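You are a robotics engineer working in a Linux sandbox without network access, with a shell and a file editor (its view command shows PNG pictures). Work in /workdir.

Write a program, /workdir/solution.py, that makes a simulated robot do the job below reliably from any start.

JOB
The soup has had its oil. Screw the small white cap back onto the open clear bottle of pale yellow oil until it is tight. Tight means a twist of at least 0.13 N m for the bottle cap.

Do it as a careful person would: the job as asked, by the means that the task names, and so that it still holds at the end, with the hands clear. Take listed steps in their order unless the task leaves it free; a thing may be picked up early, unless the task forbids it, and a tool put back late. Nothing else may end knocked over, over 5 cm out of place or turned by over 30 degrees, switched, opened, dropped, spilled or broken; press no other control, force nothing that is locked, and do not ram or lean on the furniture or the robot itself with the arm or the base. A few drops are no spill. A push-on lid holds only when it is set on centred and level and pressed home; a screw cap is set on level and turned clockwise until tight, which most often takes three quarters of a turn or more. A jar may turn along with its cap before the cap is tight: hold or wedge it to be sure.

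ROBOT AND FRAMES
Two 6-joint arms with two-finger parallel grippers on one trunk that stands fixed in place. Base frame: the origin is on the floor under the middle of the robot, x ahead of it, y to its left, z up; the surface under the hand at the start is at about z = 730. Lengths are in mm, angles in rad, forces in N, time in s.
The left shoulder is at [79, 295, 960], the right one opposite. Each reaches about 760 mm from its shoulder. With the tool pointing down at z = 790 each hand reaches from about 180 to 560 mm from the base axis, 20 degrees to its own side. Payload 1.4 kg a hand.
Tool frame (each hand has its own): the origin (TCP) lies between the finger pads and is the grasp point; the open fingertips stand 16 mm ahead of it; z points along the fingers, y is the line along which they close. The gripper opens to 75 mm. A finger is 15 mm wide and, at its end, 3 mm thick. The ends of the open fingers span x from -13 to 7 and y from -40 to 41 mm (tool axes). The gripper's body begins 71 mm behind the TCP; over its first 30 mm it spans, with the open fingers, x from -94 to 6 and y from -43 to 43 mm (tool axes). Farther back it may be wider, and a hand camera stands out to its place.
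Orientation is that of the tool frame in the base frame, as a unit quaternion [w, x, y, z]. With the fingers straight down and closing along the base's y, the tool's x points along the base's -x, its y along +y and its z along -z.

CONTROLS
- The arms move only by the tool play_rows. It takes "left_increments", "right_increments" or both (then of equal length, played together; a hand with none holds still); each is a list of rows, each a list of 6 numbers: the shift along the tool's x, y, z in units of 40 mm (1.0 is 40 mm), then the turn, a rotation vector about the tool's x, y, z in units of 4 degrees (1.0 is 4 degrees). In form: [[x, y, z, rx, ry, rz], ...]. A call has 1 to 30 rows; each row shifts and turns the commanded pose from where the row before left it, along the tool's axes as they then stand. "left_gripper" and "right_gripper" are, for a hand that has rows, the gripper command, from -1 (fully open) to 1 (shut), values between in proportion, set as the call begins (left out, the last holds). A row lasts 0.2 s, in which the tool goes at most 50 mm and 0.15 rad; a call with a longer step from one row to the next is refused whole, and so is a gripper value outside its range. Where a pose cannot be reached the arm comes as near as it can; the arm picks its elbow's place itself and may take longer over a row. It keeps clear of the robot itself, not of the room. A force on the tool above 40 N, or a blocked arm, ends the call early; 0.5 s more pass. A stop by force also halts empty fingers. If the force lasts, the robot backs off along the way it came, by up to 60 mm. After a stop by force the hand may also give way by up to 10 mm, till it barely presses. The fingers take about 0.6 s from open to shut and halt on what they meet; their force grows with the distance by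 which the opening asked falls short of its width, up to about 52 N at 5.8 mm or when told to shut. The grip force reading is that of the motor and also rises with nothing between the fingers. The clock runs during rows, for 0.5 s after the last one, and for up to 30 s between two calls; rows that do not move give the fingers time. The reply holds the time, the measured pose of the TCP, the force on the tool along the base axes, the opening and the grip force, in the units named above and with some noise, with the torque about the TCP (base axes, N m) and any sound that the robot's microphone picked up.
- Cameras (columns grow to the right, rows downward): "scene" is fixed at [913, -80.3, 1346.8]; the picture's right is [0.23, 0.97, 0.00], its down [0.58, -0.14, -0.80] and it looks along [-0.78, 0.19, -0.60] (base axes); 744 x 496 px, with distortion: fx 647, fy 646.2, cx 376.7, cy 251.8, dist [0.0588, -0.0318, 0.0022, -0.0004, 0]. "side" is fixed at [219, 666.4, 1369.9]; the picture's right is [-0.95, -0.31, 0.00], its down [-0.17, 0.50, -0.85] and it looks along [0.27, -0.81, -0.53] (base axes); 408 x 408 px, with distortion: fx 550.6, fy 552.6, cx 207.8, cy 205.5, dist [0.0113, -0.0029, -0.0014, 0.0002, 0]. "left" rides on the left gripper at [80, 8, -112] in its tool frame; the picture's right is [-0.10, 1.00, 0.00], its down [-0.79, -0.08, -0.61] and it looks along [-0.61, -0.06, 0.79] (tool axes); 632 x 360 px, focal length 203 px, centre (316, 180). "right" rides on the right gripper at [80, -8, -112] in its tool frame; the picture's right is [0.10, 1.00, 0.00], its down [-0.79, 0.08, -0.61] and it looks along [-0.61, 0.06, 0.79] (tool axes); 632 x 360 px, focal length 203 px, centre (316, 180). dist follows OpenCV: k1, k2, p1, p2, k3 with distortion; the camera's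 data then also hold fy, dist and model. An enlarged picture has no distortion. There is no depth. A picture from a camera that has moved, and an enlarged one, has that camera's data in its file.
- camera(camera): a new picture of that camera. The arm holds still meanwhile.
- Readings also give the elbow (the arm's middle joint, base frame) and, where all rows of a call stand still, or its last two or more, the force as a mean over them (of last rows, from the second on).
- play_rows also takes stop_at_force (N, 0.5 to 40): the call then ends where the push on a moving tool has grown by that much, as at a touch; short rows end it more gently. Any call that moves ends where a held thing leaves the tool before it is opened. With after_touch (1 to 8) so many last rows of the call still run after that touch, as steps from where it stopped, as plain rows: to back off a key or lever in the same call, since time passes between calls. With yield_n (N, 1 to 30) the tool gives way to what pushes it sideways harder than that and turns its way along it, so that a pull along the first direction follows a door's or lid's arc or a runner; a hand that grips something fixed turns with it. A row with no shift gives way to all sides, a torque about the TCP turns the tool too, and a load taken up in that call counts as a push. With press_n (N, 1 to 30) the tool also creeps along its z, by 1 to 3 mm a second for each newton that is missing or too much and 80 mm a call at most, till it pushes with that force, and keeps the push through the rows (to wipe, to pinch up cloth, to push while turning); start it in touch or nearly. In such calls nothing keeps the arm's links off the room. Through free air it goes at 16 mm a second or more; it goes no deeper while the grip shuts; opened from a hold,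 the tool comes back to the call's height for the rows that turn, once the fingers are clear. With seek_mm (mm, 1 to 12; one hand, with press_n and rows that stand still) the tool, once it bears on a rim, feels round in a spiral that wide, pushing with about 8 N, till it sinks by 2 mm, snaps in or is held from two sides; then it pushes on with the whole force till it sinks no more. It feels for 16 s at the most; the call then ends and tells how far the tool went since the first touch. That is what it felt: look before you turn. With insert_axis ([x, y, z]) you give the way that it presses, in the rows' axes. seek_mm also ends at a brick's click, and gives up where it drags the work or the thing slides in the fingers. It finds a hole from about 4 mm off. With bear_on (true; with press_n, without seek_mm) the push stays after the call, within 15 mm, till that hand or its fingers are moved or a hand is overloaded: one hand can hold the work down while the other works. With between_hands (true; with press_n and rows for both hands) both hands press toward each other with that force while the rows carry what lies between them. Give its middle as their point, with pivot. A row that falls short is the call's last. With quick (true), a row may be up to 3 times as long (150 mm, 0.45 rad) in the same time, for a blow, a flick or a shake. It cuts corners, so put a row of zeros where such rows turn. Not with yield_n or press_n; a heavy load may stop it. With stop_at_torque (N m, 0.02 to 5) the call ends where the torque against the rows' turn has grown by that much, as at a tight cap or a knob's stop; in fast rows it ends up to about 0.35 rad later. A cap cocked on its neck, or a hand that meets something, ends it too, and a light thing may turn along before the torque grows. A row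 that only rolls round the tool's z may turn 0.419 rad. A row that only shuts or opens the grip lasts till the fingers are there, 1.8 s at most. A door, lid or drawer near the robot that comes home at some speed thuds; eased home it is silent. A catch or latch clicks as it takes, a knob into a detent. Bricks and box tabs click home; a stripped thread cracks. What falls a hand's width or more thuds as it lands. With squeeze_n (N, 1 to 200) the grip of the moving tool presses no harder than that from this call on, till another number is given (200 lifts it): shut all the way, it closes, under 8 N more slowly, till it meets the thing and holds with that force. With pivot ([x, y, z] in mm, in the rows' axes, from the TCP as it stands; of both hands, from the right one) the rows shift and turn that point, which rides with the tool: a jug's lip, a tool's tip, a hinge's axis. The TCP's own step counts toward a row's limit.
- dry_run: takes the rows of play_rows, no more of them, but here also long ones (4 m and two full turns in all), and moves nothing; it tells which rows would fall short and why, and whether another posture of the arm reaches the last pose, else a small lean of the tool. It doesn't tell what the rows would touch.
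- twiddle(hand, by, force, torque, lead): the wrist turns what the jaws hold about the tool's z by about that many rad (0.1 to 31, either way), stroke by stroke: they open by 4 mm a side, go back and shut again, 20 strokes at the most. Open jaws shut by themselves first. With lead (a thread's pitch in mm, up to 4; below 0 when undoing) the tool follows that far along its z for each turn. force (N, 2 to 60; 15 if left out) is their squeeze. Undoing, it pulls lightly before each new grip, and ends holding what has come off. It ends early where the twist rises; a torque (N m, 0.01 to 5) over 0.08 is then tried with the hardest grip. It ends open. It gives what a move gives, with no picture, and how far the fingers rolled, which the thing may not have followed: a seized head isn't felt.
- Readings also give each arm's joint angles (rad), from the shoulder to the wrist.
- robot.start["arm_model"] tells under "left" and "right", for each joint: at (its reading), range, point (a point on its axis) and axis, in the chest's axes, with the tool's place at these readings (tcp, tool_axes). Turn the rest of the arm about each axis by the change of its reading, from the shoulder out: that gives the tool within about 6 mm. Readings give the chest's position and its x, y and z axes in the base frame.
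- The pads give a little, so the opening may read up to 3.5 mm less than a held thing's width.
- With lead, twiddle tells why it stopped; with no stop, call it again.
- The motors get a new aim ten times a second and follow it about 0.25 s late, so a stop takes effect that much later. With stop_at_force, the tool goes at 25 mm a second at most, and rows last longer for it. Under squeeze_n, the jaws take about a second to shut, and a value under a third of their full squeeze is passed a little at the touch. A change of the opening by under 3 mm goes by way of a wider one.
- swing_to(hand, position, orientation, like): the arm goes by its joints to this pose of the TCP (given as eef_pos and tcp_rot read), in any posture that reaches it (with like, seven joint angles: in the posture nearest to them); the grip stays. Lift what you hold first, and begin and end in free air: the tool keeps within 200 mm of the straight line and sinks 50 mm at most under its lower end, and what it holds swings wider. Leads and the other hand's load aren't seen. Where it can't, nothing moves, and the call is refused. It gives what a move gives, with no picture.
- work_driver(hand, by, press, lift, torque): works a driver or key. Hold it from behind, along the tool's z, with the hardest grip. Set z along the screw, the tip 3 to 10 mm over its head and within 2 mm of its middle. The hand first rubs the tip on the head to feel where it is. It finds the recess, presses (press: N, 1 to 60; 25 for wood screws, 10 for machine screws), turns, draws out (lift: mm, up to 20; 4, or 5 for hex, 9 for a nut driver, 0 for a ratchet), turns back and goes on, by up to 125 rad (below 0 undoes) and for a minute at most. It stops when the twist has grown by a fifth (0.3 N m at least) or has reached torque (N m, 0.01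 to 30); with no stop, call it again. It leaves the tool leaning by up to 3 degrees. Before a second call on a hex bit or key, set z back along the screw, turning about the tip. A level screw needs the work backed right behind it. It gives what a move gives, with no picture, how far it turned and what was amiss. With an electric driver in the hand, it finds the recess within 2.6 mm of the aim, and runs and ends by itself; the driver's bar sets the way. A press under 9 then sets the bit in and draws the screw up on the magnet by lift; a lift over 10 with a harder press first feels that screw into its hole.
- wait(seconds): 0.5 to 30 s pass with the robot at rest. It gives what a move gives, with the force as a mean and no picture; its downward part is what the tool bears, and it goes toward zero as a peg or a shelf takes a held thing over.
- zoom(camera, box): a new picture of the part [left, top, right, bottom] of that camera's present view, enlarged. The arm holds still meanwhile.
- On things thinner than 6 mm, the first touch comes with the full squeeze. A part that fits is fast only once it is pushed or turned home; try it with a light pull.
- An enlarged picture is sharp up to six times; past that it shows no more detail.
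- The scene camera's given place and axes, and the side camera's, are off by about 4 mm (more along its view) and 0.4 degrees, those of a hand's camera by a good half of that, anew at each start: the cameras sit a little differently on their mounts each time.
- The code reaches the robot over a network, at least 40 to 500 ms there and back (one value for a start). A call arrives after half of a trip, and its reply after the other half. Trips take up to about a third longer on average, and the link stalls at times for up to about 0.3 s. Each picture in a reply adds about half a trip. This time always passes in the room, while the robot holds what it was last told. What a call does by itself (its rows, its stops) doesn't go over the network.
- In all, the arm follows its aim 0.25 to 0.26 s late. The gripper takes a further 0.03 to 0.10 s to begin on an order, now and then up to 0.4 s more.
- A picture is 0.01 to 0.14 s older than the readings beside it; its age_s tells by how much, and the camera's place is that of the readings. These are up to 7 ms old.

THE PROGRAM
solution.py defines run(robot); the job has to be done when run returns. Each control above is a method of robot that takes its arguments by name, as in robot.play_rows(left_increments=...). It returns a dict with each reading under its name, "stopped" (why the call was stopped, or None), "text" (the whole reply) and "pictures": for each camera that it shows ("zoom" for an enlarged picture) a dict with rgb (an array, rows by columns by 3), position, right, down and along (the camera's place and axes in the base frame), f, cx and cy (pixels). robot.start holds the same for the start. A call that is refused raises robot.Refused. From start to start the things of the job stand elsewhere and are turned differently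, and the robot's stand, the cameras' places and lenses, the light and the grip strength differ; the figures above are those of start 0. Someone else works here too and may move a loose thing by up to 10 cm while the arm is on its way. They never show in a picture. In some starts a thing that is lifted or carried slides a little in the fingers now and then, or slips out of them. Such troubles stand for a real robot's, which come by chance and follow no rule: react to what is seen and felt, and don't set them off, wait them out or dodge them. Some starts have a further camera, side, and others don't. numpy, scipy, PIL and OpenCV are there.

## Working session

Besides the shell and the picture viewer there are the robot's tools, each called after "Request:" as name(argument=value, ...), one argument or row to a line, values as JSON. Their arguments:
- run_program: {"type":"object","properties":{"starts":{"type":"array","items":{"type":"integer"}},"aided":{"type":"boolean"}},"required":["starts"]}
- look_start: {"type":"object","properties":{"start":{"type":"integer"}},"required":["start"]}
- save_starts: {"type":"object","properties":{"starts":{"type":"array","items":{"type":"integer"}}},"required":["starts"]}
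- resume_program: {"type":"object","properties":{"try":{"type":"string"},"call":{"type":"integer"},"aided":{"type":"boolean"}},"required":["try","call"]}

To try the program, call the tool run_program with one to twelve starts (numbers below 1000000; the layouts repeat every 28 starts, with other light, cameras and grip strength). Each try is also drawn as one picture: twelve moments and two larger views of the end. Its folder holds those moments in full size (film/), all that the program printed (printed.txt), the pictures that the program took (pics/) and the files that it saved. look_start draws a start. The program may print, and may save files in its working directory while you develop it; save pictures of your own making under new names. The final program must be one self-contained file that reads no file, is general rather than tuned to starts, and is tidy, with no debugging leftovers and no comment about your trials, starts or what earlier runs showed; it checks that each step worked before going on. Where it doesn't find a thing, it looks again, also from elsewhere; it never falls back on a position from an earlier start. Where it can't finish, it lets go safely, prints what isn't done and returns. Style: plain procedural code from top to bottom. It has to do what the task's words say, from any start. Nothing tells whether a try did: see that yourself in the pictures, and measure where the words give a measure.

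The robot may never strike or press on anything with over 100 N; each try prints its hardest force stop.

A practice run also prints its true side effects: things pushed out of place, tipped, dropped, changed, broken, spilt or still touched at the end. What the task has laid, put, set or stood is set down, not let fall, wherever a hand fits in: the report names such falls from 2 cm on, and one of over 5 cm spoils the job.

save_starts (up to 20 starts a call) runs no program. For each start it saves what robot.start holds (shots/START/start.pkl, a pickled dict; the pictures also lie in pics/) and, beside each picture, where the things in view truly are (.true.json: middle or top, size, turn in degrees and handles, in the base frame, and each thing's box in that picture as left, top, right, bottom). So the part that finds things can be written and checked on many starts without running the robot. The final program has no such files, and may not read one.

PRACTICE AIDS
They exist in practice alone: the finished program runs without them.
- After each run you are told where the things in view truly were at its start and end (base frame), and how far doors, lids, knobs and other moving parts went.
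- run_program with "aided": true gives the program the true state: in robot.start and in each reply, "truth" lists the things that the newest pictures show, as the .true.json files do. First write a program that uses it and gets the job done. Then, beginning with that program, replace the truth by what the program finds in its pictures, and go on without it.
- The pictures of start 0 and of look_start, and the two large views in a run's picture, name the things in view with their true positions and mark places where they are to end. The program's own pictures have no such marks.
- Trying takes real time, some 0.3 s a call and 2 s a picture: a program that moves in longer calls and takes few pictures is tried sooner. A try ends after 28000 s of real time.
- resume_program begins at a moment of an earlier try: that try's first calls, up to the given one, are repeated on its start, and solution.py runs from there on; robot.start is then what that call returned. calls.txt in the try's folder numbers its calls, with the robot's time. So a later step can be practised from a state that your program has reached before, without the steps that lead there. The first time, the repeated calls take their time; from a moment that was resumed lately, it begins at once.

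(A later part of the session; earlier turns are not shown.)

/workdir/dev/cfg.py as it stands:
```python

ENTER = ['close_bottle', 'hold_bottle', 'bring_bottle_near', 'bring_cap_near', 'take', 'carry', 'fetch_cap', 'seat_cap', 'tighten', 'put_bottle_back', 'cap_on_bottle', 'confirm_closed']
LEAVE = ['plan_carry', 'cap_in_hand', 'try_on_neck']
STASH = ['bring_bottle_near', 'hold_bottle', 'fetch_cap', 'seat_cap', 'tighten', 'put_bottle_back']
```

View /workdir/runs/059_start244326/film.png

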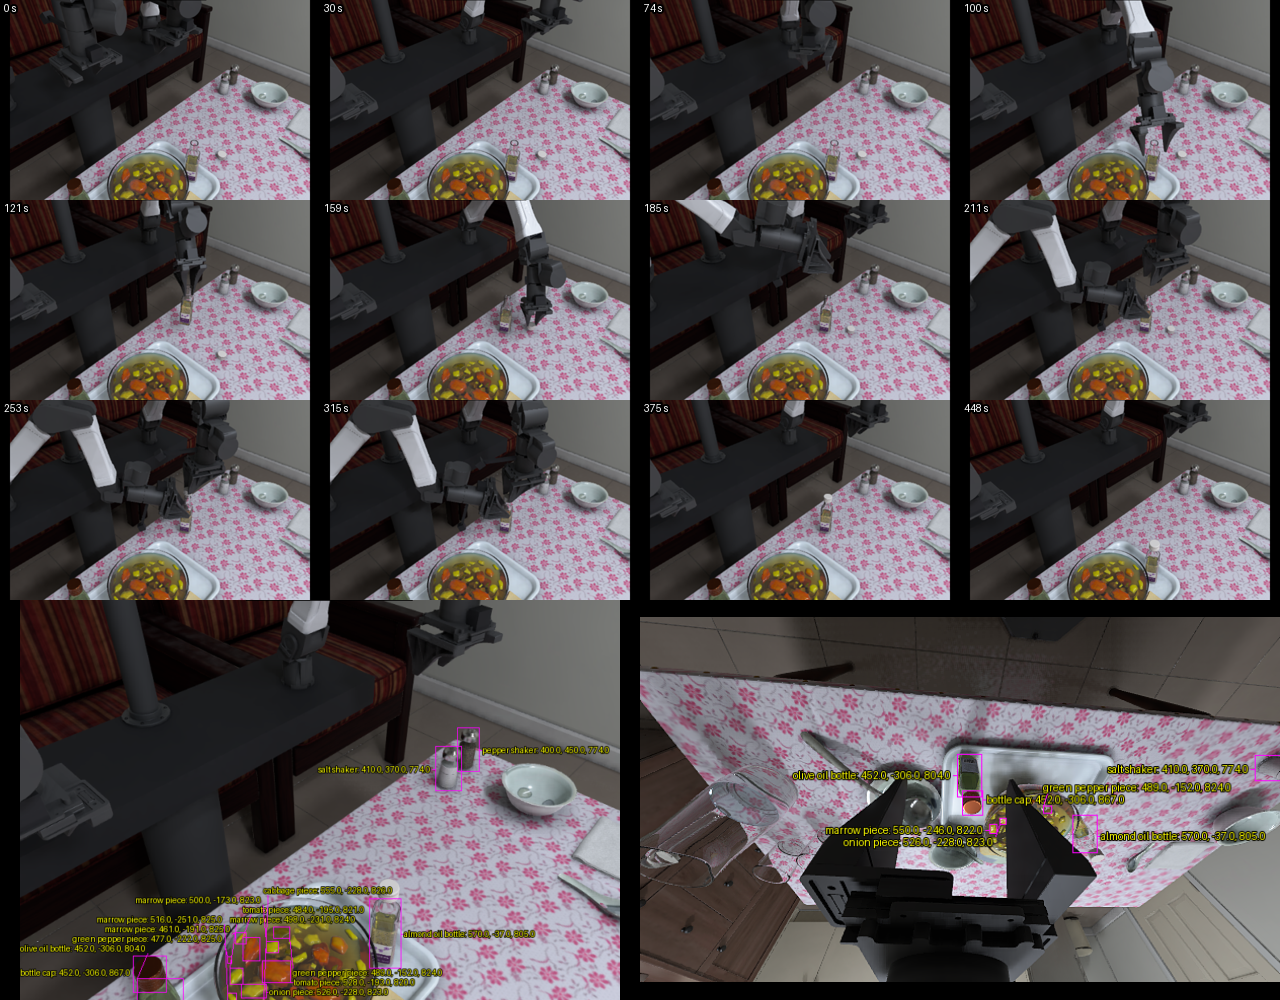

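```bash
cd /workdir/runs; ls 059_start244326 059_start244326/film; ls 059_start244326/pics | tail -8; cat 059_start*/printed.txt; python3 -c "
from PIL import Image
import glob
for f in sorted(glob.glob('059_start244326/film/*')): 
    try: print(f, Image.open(f).size)
    except Exception as e: print(f)
print(Image.open('059_start244326/film.png').size)"
```

```text
059_start244326:
calls.txt
film
film.png
pics
printed.txt
solution.py

059_start244326/film:
00_0s.png
01_30s.png
02_74s.png
03_100s.png
04_121s.png
05_159s.png
06_185s.png
07_211s.png
08_253s.png
09_315s.png
10_375s.png
11_448s.png
207_zoom.json
207_zoom.png
211_left.json
211_left.png
236_left.json
236_left.png
237_zoom.json
237_zoom.png
The cap is on and tight: 0.33 N m after 282 degrees.
The cap is on and tight: 0.43 N m after 278 degrees.
The cap is on and tight: 0.41 N m after 278 degrees.
The cap is on and tight: 0.49 N m after 279 degrees.
The cap is on and tight: 0.34 N m after 279 degrees.
The cap is on and tight: 0.42 N m after 281 degrees.
The cap is on and tight: 0.45 N m after 272 degrees.
The cap is on and tight: 0.40 N m after 276 degrees.
The cap is on and tight: 0.28 N m after 275 degrees.
The cap is on and tight: 0.37 N m after 293 degrees.
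The cap is on and tight: 0.42 N m after 279 degrees.
The cap is on and tight: 0.35 N m after 276 degrees.
059_start244326/film/00_0s.png (640, 400)
059_start244326/film/01_30s.png (640, 400)
059_start244326/film/02_74s.png (640, 400)
059_start244326/film/03_100s.png (640, 400)
059_start244326/film/04_121s.png (640, 400)
059_start244326/film/05_159s.png (640, 400)
059_start244326/film/06_185s.png (640, 400)
059_start244326/film/07_211s.png (640, 400)
059_start244326/film/08_253s.png (640, 400)
059_start244326/film/09_315s.png (640, 400)
059_start244326/film/10_375s.png (640, 400)
059_start244326/film/11_448s.png (640, 400)
(1280, 1000)
```

```bash
cd /workdir; cat > dev/ends.py <<'E'
import sys,glob
from PIL import Image, ImageDraw
ds=sorted(glob.glob(f'runs/{sys.argv[1]}_start*'))
W=Image.new('RGB',(3*620,((len(ds)+2)//3)*270))
for k,d in enumerate(ds):
    f=Image.open(sorted(glob.glob(d+'/film/*.png'))[-1]).convert('RGB').resize((432,270))
    z=Image.open(sorted(glob.glob(d+'/pics/*zoom.png'))[-1]).convert('RGB')
    w,h=z.size; z=z.crop((w//2-h//2,0,w//2+h//2,h)).resize((186,186))
    x,y=(k%3)*620,(k//3)*270
    W.paste(f,(x,y)); W.paste(z,(x+432,y+40)); ImageDraw.Draw(W).text((x+440,y+10),d.split('/')[1],fill='yellow')
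W.save('v/a.png')
E
python3 dev/ends.py 059
```

```text
(no output)
```

View /workdir/v/a.png

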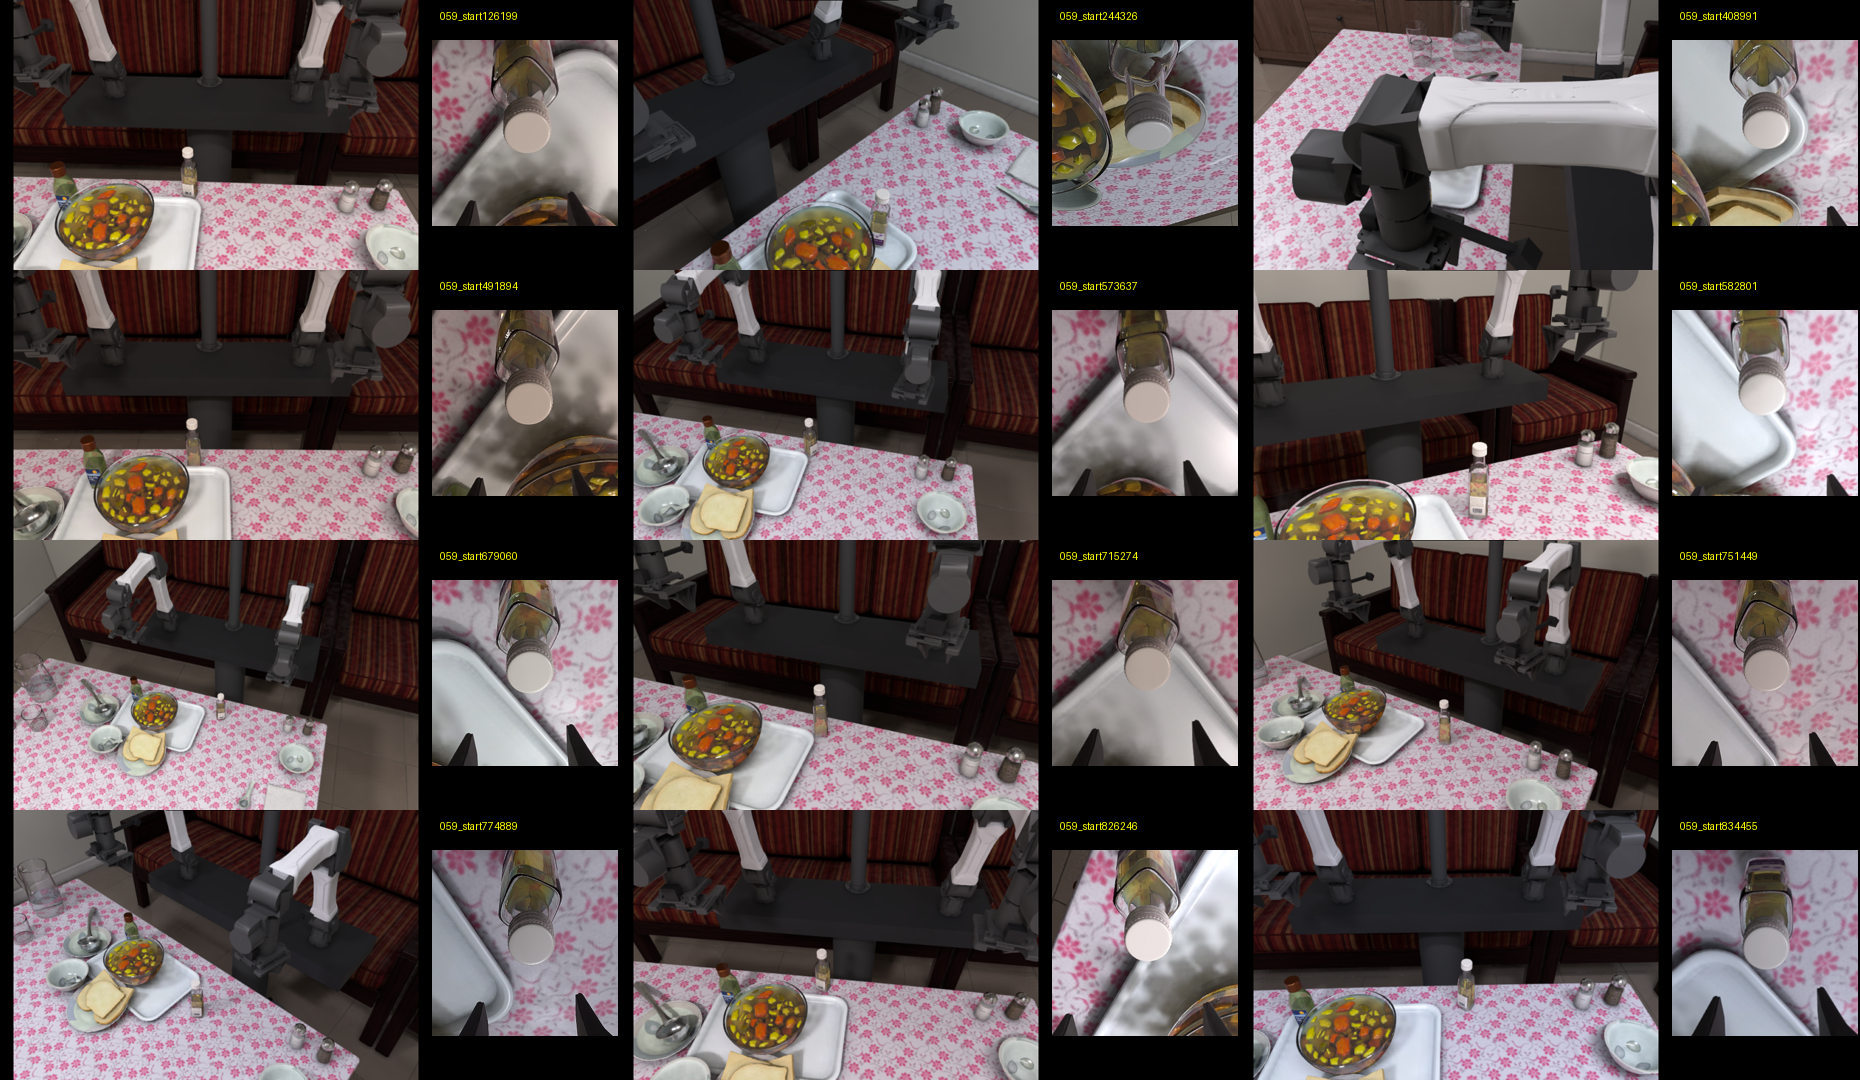

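Request:
run_program(
  starts=[171183,489277,68442,315659,734832,483282,34703,10479],
)

```text
start 171183: the program ran to its end; ended at 1284 s after 499 calls; force stops 0; side effects: almond oil tipped; spilled 42 ml or g; almond oil was pushed out of place; something was spilt; picture: runs/060_start171183/film.png
truly, at the start (base frame, mm): almond oil bottle middle [412.0, 24.0, 805.0], turned 81.0 degrees; marrow piece middle [411.0, -141.0, 825.0], turned 90.0 degrees; green pepper piece middle [439.0, -102.0, 824.0], turned 90.0 degrees; tomato piece middle [434.0, -144.0, 821.0], turned 90.0 degrees; cabbage piece middle [455.0, -74.0, 825.0], turned 90.0 degrees; marrow piece middle [450.0, -123.0, 823.0], turned 90.0 degrees; bottle cap middle [403.0, -255.0, 867.0], turned 87.0 degrees; cabbage piece middle [468.0, -100.0, 825.0], turned 90.0 degrees; green pepper piece middle [470.0, -114.0, 825.0], turned 90.0 degrees; onion piece middle [471.0, -55.0, 823.0], turned 90.0 degrees; marrow piece middle [448.0, -181.0, 824.0], turned 90.0 degrees; onion piece middle [478.0, -80.0, 823.0], turned 90.0 degrees; marrow piece middle [486.0, -110.0, 825.0], turned 90.0 degrees; tomato piece middle [478.0, -142.0, 820.0], turned 90.0 degrees; onion piece middle [476.0, -178.0, 823.0], turned 90.0 degrees; marrow piece middle [466.0, -201.0, 825.0], turned 90.0 degrees
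truly, at the end (base frame, mm): almond oil bottle middle [287.0, 113.0, 748.0], turned 47.0 degrees; bottle cap middle [403.0, -255.0, 867.0], turned 87.0 degrees; olive oil bottle middle [403.0, -255.0, 804.0], turned 87.0 degrees; salt shaker middle [360.0, 420.0, 774.0], turned 100.0 degrees; marrow piece middle [466.0, -201.0, 825.0], turned 90.0 degrees; marrow piece middle [448.0, -181.0, 824.0], turned 90.0 degrees; marrow piece middle [411.0, -141.0, 825.0], turned 90.0 degrees; onion piece middle [476.0, -178.0, 823.0], turned 90.0 degrees; marrow piece middle [500.0, -196.0, 822.0], turned 90.0 degrees; tomato piece middle [434.0, -144.0, 821.0], turned 90.0 degrees; steel ladle middle [455.0, -448.0, 742.0], turned -126.0 degrees; cabbage piece middle [505.0, -178.0, 826.0], turned 90.0 degrees; pepper shaker middle [350.0, 500.0, 774.0], turned 70.0 degrees; cabbage piece middle [506.0, -171.0, 826.0], turned 90.0 degrees; marrow piece middle [450.0, -123.0, 823.0], turned 90.0 degrees; tomato piece middle [478.0, -142.0, 820.0], turned 90.0 degrees
Trouble: the bottle is not where it was
Trouble: the open bottle is nowhere to be seen
Trouble: the open bottle is nowhere to be seen
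Trouble: the open bottle is nowhere to be seen
Trouble: the open bottle is nowhere to be seen
Trouble: the open bottle is nowhere to be seen
Trouble: the open bottle is nowhere to be seen
Trouble: the open bottle is nowhere to be seen
Trouble: the open bottle is nowhere to be seen
Trouble: the open bottle is nowhere to be seen
Trouble: the open bottle is nowhere to be seen
Not done: the bottle is not back in its place.
Not done: the cap is not tight on the bottle.

start 489277: the program ran to its end; ended at 325 s after 149 calls; force stops 0; side effects: none; picture: runs/060_start489277/film.png
truly, at the start (base frame, mm): almond oil bottle middle [400.0, 44.0, 802.0], turned -14.0 degrees; salt shaker middle [360.0, 370.0, 774.0], turned 100.0 degrees; marrow piece middle [411.0, -191.0, 825.0], turned 90.0 degrees; green pepper piece middle [439.0, -152.0, 824.0], turned 90.0 degrees; cabbage piece middle [455.0, -124.0, 825.0], turned 90.0 degrees; onion piece middle [454.0, -136.0, 825.0], turned 90.0 degrees; tomato piece middle [434.0, -194.0, 821.0], turned 90.0 degrees; marrow piece middle [450.0, -173.0, 823.0], turned 90.0 degrees; green pepper piece middle [427.0, -222.0, 825.0], turned 90.0 degrees; cabbage piece middle [468.0, -150.0, 825.0], turned 90.0 degrees; onion piece middle [471.0, -105.0, 823.0], turned 90.0 degrees; bottle cap middle [403.0, -305.0, 867.0], turned 87.0 degrees; green pepper piece middle [470.0, -164.0, 825.0], turned 90.0 degrees; onion piece middle [478.0, -130.0, 823.0], turned 90.0 degrees; marrow piece middle [448.0, -231.0, 824.0], turned 90.0 degrees; marrow piece middle [486.0, -160.0, 825.0], turned 90.0 degrees
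truly, at the end (base frame, mm): almond oil bottle middle [401.0, 44.0, 802.0], turned -19.0 degrees; bottle cap middle [403.0, -305.0, 867.0], turned 87.0 degrees; olive oil bottle middle [403.0, -305.0, 804.0], turned 87.0 degrees; salt shaker middle [360.0, 370.0, 774.0], turned 100.0 degrees; green pepper piece middle [427.0, -222.0, 825.0], turned 90.0 degrees; marrow piece middle [448.0, -231.0, 824.0], turned 90.0 degrees; marrow piece middle [466.0, -251.0, 825.0], turned 90.0 degrees; marrow piece middle [411.0, -191.0, 825.0], turned 90.0 degrees; tomato piece middle [434.0, -194.0, 821.0], turned 90.0 degrees; onion piece middle [476.0, -228.0, 823.0], turned 90.0 degrees; pepper shaker middle [350.0, 450.0, 774.0], turned 70.0 degrees; marrow piece middle [500.0, -246.0, 822.0], turned 90.0 degrees; marrow piece middle [450.0, -173.0, 823.0], turned 90.0 degrees; cabbage piece middle [505.0, -228.0, 826.0], turned 90.0 degrees; cabbage piece middle [506.0, -221.0, 826.0], turned 90.0 degrees; tomato piece middle [478.0, -192.0, 820.0], turned 90.0 degrees
The cap is on and tight: 0.29 N m after 281 degrees.

start 68442: the program ran to its end; ended at 615 s after 306 calls; force stops 0; side effects: none; picture: runs/060_start68442/film.png
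truly, at the start (base frame, mm): almond oil bottle middle [350.0, -102.0, 802.0], turned 93.0 degrees; bottle cap middle [452.0, -306.0, 867.0], turned 87.0 degrees; cabbage piece middle [505.0, -124.0, 825.0], turned 90.0 degrees; onion piece middle [521.0, -105.0, 823.0], turned 90.0 degrees; green pepper piece middle [489.0, -152.0, 824.0], turned 90.0 degrees; olive oil bottle middle [452.0, -306.0, 804.0], turned 87.0 degrees; onion piece middle [528.0, -130.0, 823.0], turned 90.0 degrees; cabbage piece middle [518.0, -150.0, 825.0], turned 90.0 degrees; marrow piece middle [558.0, -92.0, 825.0], turned 90.0 degrees; marrow piece middle [500.0, -173.0, 823.0], turned 90.0 degrees; tomato piece middle [484.0, -195.0, 821.0], turned 90.0 degrees; pumpkin piece middle [556.0, -112.0, 822.0], turned 90.0 degrees; marrow piece middle [536.0, -160.0, 825.0], turned 90.0 degrees; tomato piece middle [551.0, -140.0, 822.0], turned 90.0 degrees; salt shaker middle [410.0, 370.0, 774.0], turned 100.0 degrees; tomato piece middle [528.0, -193.0, 820.0], turned 90.0 degrees
truly, at the end (base frame, mm): almond oil bottle middle [345.0, -89.0, 802.0], turned 90.0 degrees; bottle cap middle [452.0, -306.0, 867.0], turned 87.0 degrees; salt shaker middle [410.0, 370.0, 774.0], turned 100.0 degrees; olive oil bottle middle [452.0, -306.0, 804.0], turned 87.0 degrees; pepper shaker middle [400.0, 450.0, 774.0], turned 70.0 degrees; marrow piece middle [461.0, -191.0, 825.0], turned 90.0 degrees; marrow piece middle [498.0, -231.0, 824.0], turned 90.0 degrees; tomato piece middle [484.0, -195.0, 821.0], turned 90.0 degrees; bottle cap middle [345.0, -89.0, 870.0], turned -92.0 degrees; onion piece middle [526.0, -228.0, 823.0], turned 90.0 degrees; marrow piece middle [500.0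, -173.0, 823.0], turned 90.0 degrees; marrow piece middle [550.0, -246.0, 822.0], turned 90.0 degrees; green pepper piece middle [489.0, -152.0, 824.0], turned 90.0 degrees; tomato piece middle [528.0, -193.0, 820.0], turned 90.0 degrees; green pepper piece middle [520.0, -164.0, 825.0], turned 90.0 degrees; cabbage piece middle [518.0, -150.0, 825.0], turned 90.0 degrees
Trouble: there is no place where both hands reach the bottle
Trouble: there is no place where both hands reach the bottle
The cap is on and tight: 0.44 N m after 278 degrees.

start 315659: the program ran to its end; ended at 390 s after 187 calls; force stops 0; side effects: none; picture: runs/060_start315659/film.png
truly, at the start (base frame, mm): almond oil bottle middle [550.0, 93.0, 802.0], turned -41.0 degrees; marrow piece middle [511.0, -141.0, 825.0], turned 90.0 degrees; green pepper piece middle [539.0, -102.0, 824.0], turned 90.0 degrees; tomato piece middle [534.0, -144.0, 821.0], turned 90.0 degrees; bottle cap middle [503.0, -255.0, 867.0], turned 87.0 degrees; salt shaker middle [460.0, 420.0, 774.0], turned 100.0 degrees; cabbage piece middle [555.0, -74.0, 825.0], turned 90.0 degrees; marrow piece middle [550.0, -123.0, 823.0], turned 90.0 degrees; cabbage piece middle [568.0, -100.0, 825.0], turned 90.0 degrees; marrow piece middle [548.0, -181.0, 824.0], turned 90.0 degrees; onion piece middle [571.0, -55.0, 823.0], turned 90.0 degrees; onion piece middle [578.0, -80.0, 823.0], turned 90.0 degrees; marrow piece middle [586.0, -110.0, 825.0], turned 90.0 degrees; olive oil bottle middle [503.0, -255.0, 804.0], turned 87.0 degrees; tomato piece middle [578.0, -142.0, 820.0], turned 90.0 degrees; marrow piece middle [566.0, -201.0, 825.0], turned 90.0 degrees
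truly, at the end (base frame, mm): almond oil bottle middle [549.0, 97.0, 802.0], turned -43.0 degrees; bottle cap middle [503.0, -255.0, 867.0], turned 87.0 degrees; salt shaker middle [460.0, 420.0, 774.0], turned 100.0 degrees; olive oil bottle middle [503.0, -255.0, 804.0], turned 87.0 degrees; bottle cap middle [549.0, 97.0, 870.0], turned -77.0 degrees; pepper shaker middle [450.0, 500.0, 774.0], turned 70.0 degrees; marrow piece middle [511.0, -141.0, 825.0], turned 90.0 degrees; marrow piece middle [548.0, -181.0, 824.0], turned 90.0 degrees; marrow piece middle [566.0, -201.0, 825.0], turned 90.0 degrees; tomato piece middle [534.0, -144.0, 821.0], turned 90.0 degrees; onion piece middle [576.0, -178.0, 823.0], turned 90.0 degrees; marrow piece middle [600.0, -196.0, 822.0], turned 90.0 degrees; marrow piece middle [550.0, -123.0, 823.0], turned 90.0 degrees; green pepper piece middle [539.0, -102.0, 824.0], turned 90.0 degrees; steel ladle middle [555.0, -448.0, 742.0], turned -126.0 degrees; cabbage piece middle [605.0, -178.0, 826.0], turned 90.0 degrees
The cap is on and tight: 0.35 N m after 281 degrees.

start 734832: the program ran to its end; ended at 261 s after 142 calls; force stops 0; side effects: none; picture: runs/060_start734832/film.png
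truly, at the start (base frame, mm): almond oil bottle middle [328.0, 46.0, 802.0], turned 109.0 degrees; green pepper piece middle [439.0, -152.0, 824.0], turned 90.0 degrees; marrow piece middle [450.0, -173.0, 823.0], turned 90.0 degrees; cabbage piece middle [468.0, -150.0, 825.0], turned 90.0 degrees; tomato piece middle [434.0, -194.0, 821.0], turned 90.0 degrees; pumpkin piece middle [506.0, -112.0, 822.0], turned 90.0 degrees; tomato piece middle [501.0, -140.0, 822.0], turned 90.0 degrees; marrow piece middle [448.0, -231.0, 824.0], turned 90.0 degrees; tomato piece middle [478.0, -192.0, 820.0], turned 90.0 degrees; salt shaker middle [360.0, 370.0, 774.0], turned 100.0 degrees; bottle cap middle [403.0, -305.0, 867.0], turned 87.0 degrees; onion piece middle [476.0, -228.0, 823.0], turned 90.0 degrees; glass serving bowl middle [493.0, -172.0, 786.0], turned 90.0 degrees; tomato piece middle [517.0, -197.0, 824.0], turned 90.0 degrees; marrow piece middle [549.0, -121.0, 824.0], turned 90.0 degrees; marrow piece middle [543.0, -140.0, 823.0], turned 90.0 degrees
truly, at the end (base frame, mm): almond oil bottle middle [330.0, 45.0, 802.0], turned 91.0 degrees; bottle cap middle [403.0, -305.0, 867.0], turned 87.0 degrees; olive oil bottle middle [403.0, -305.0, 804.0], turned 87.0 degrees; salt shaker middle [360.0, 370.0, 774.0], turned 100.0 degrees; marrow piece middle [448.0, -231.0, 824.0], turned 90.0 degrees; tomato piece middle [434.0, -194.0, 821.0], turned 90.0 degrees; onion piece middle [476.0, -228.0, 823.0], turned 90.0 degrees; marrow piece middle [500.0, -246.0, 822.0], turned 90.0 degrees; pepper shaker middle [350.0, 450.0, 774.0], turned 70.0 degrees; marrow piece middle [450.0, -173.0, 823.0], turned 90.0 degrees; tomato piece middle [478.0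, -192.0, 820.0], turned 90.0 degrees; green pepper piece middle [439.0, -152.0, 824.0], turned 90.0 degrees; marrow piece middle [538.0, -239.0, 823.0], turned 90.0 degrees; tomato piece middle [517.0, -197.0, 824.0], turned 90.0 degrees; cabbage piece middle [468.0, -150.0, 825.0], turned 90.0 degrees; soup bowl middle [515.0, 425.0, 758.0], turned 160.0 degrees
The cap is on and tight: 0.38 N m after 296 degrees.

start 483282: the program ran to its end; ended at 328 s after 189 calls; force stops 0; side effects: none; picture: runs/060_start483282/film.png
truly, at the start (base frame, mm): almond oil bottle middle [501.0, 11.0, 805.0], turned 143.0 degrees; marrow piece middle [461.0, -141.0, 825.0], turned 90.0 degrees; bottle cap middle [452.0, -256.0, 867.0], turned 87.0 degrees; green pepper piece middle [489.0, -102.0, 824.0], turned 90.0 degrees; green pepper piece middle [477.0, -172.0, 825.0], turned 90.0 degrees; tomato piece middle [484.0, -145.0, 821.0], turned 90.0 degrees; marrow piece middle [500.0, -123.0, 823.0], turned 90.0 degrees; onion piece middle [504.0, -86.0, 825.0], turned 90.0 degrees; cabbage piece middle [505.0, -74.0, 825.0], turned 90.0 degrees; marrow piece middle [498.0, -181.0, 824.0], turned 90.0 degrees; cabbage piece middle [518.0, -100.0, 825.0], turned 90.0 degrees; green pepper piece middle [520.0, -114.0, 825.0], turned 90.0 degrees; onion piece middle [521.0, -55.0, 823.0], turned 90.0 degrees; onion piece middle [528.0, -80.0, 823.0], turned 90.0 degrees; tomato piece middle [528.0, -143.0, 820.0], turned 90.0 degrees; marrow piece middle [536.0, -110.0, 825.0], turned 90.0 degrees
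truly, at the end (base frame, mm): almond oil bottle middle [502.0, 12.0, 805.0], turned 142.0 degrees; bottle cap middle [453.0, -256.0, 867.0], turned 87.0 degrees; salt shaker middle [410.0, 420.0, 774.0], turned 100.0 degrees; olive oil bottle middle [453.0, -256.0, 804.0], turned 87.0 degrees; green pepper piece middle [477.0, -172.0, 825.0], turned 90.0 degrees; pepper shaker middle [400.0, 500.0, 774.0], turned 70.0 degrees; marrow piece middle [516.0, -201.0, 825.0], turned 90.0 degrees; marrow piece middle [498.0, -181.0, 824.0], turned 90.0 degrees; marrow piece middle [461.0, -141.0, 825.0], turned 90.0 degrees; tomato piece middle [484.0, -145.0, 821.0], turned 90.0 degrees; onion piece middle [526.0, -178.0, 823.0], turned 90.0 degrees; marrow piece middle [550.0, -196.0, 822.0], turned 90.0 degrees; cabbage piece middle [555.0, -178.0, 826.0], turned 90.0 degrees; marrow piece middle [500.0, -123.0, 823.0], turned 90.0 degrees; steel ladle middle [504.0, -449.0, 742.0], turned -126.0 degrees; cabbage piece middle [556.0, -171.0, 826.0], turned 90.0 degrees
The cap is on and tight: 0.36 N m after 279 degrees.

start 34703: the program ran to its end; ended at 261 s after 148 calls; force stops 0; side effects: none; picture: runs/060_start34703/film.png
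truly, at the start (base frame, mm): almond oil bottle middle [326.0, -16.0, 802.0], turned 42.0 degrees; marrow piece middle [411.0, -191.0, 825.0], turned 90.0 degrees; green pepper piece middle [439.0, -152.0, 824.0], turned 90.0 degrees; tomato piece middle [434.0, -194.0, 821.0], turned 90.0 degrees; cabbage piece middle [455.0, -124.0, 825.0], turned 90.0 degrees; marrow piece middle [450.0, -173.0, 823.0], turned 90.0 degrees; cabbage piece middle [468.0, -150.0, 825.0], turned 90.0 degrees; green pepper piece middle [470.0, -164.0, 825.0], turned 90.0 degrees; bottle cap middle [403.0, -305.0, 867.0], turned 87.0 degrees; onion piece middle [471.0, -105.0, 823.0], turned 90.0 degrees; onion piece middle [478.0, -130.0, 823.0], turned 90.0 degrees; marrow piece middle [448.0, -231.0, 824.0], turned 90.0 degrees; marrow piece middle [486.0, -160.0, 825.0], turned 90.0 degrees; tomato piece middle [478.0, -192.0, 820.0], turned 90.0 degrees; tomato piece middle [501.0, -140.0, 822.0], turned 90.0 degrees; onion piece middle [476.0, -228.0, 823.0], turned 90.0 degrees
truly, at the end (base frame, mm): almond oil bottle middle [324.0, -7.0, 802.0], turned 62.0 degrees; bottle cap middle [403.0, -305.0, 867.0], turned 87.0 degrees; olive oil bottle middle [403.0, -305.0, 804.0], turned 87.0 degrees; salt shaker middle [360.0, 370.0, 774.0], turned 100.0 degrees; green pepper piece middle [427.0, -222.0, 825.0], turned 90.0 degrees; marrow piece middle [448.0, -231.0, 824.0], turned 90.0 degrees; marrow piece middle [466.0, -251.0, 825.0], turned 90.0 degrees; marrow piece middle [411.0, -191.0, 825.0], turned 90.0 degrees; tomato piece middle [434.0, -194.0, 821.0], turned 90.0 degrees; onion piece middle [476.0, -228.0, 823.0], turned 90.0 degrees; pepper shaker middle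 [350.0, 450.0, 774.0], turned 70.0 degrees; marrow piece middle [500.0, -246.0, 822.0], turned 90.0 degrees; cabbage piece middle [505.0, -228.0, 826.0], turned 90.0 degrees; marrow piece middle [450.0, -173.0, 823.0], turned 90.0 degrees; cabbage piece middle [506.0, -221.0, 826.0], turned 90.0 degrees; tomato piece middle [478.0, -192.0, 820.0], turned 90.0 degrees
The cap is on and tight: 0.32 N m after 277 degrees.

start 10479: the program ran to its end; ended at 443 s after 215 calls; force stops 0; side effects: none; picture: runs/060_start10479/film.png
truly, at the start (base frame, mm): almond oil bottle middle [530.0, -76.0, 805.0], turned 15.0 degrees; green pepper piece middle [439.0, -202.0, 824.0], turned 90.0 degrees; tomato piece middle [434.0, -244.0, 821.0], turned 90.0 degrees; cabbage piece middle [456.0, -174.0, 825.0], turned 90.0 degrees; marrow piece middle [450.0, -223.0, 823.0], turned 90.0 degrees; cabbage piece middle [468.0, -200.0, 825.0], turned 90.0 degrees; bottle cap middle [403.0, -355.0, 867.0], turned 87.0 degrees; onion piece middle [471.0, -155.0, 823.0], turned 90.0 degrees; onion piece middle [478.0, -180.0, 823.0], turned 90.0 degrees; marrow piece middle [448.0, -281.0, 824.0], turned 90.0 degrees; marrow piece middle [486.0, -210.0, 825.0], turned 90.0 degrees; tomato piece middle [478.0, -242.0, 820.0], turned 90.0 degrees; onion piece middle [476.0, -278.0, 823.0], turned 90.0 degrees; tomato piece middle [501.0, -190.0, 822.0], turned 90.0 degrees; marrow piece middle [466.0, -301.0, 825.0], turned 90.0 degrees; pumpkin piece middle [506.0, -162.0, 822.0], turned 90.0 degrees
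truly, at the end (base frame, mm): almond oil bottle middle [532.0, -84.0, 805.0], turned 14.0 degrees; bottle cap middle [403.0, -355.0, 867.0], turned 87.0 degrees; marrow piece middle [411.0, -241.0, 825.0], turned 90.0 degrees; marrow piece middle [448.0, -281.0, 824.0], turned 90.0 degrees; salt shaker middle [360.0, 320.0, 774.0], turned 100.0 degrees; olive oil bottle middle [403.0, -355.0, 804.0], turned 87.0 degrees; marrow piece middle [466.0, -301.0, 825.0], turned 90.0 degrees; tomato piece middle [434.0, -244.0, 821.0], turned 90.0 degrees; onion piece middle [476.0, -278.0, 823.0], turned 90.0 degrees; pepper shaker middle [350.0, 400.0, 774.0], turned 70.0 degrees; marrow piece middle [450.0, -223.0, 823.0], turned 90.0 degrees; green pepper piece middle [439.0, -202.0, 824.0], turned 90.0 degrees; marrow piece middle [500.0, -296.0, 822.0], turned 90.0 degrees; tomato piece middle [478.0, -242.0, 820.0], turned 90.0 degrees; cabbage piece middle [505.0, -278.0, 826.0], turned 90.0 degrees; cabbage piece middle [506.0, -271.0, 826.0], turned 90.0 degrees
The cap is on and tight: 0.40 N m after 279 degrees.
```

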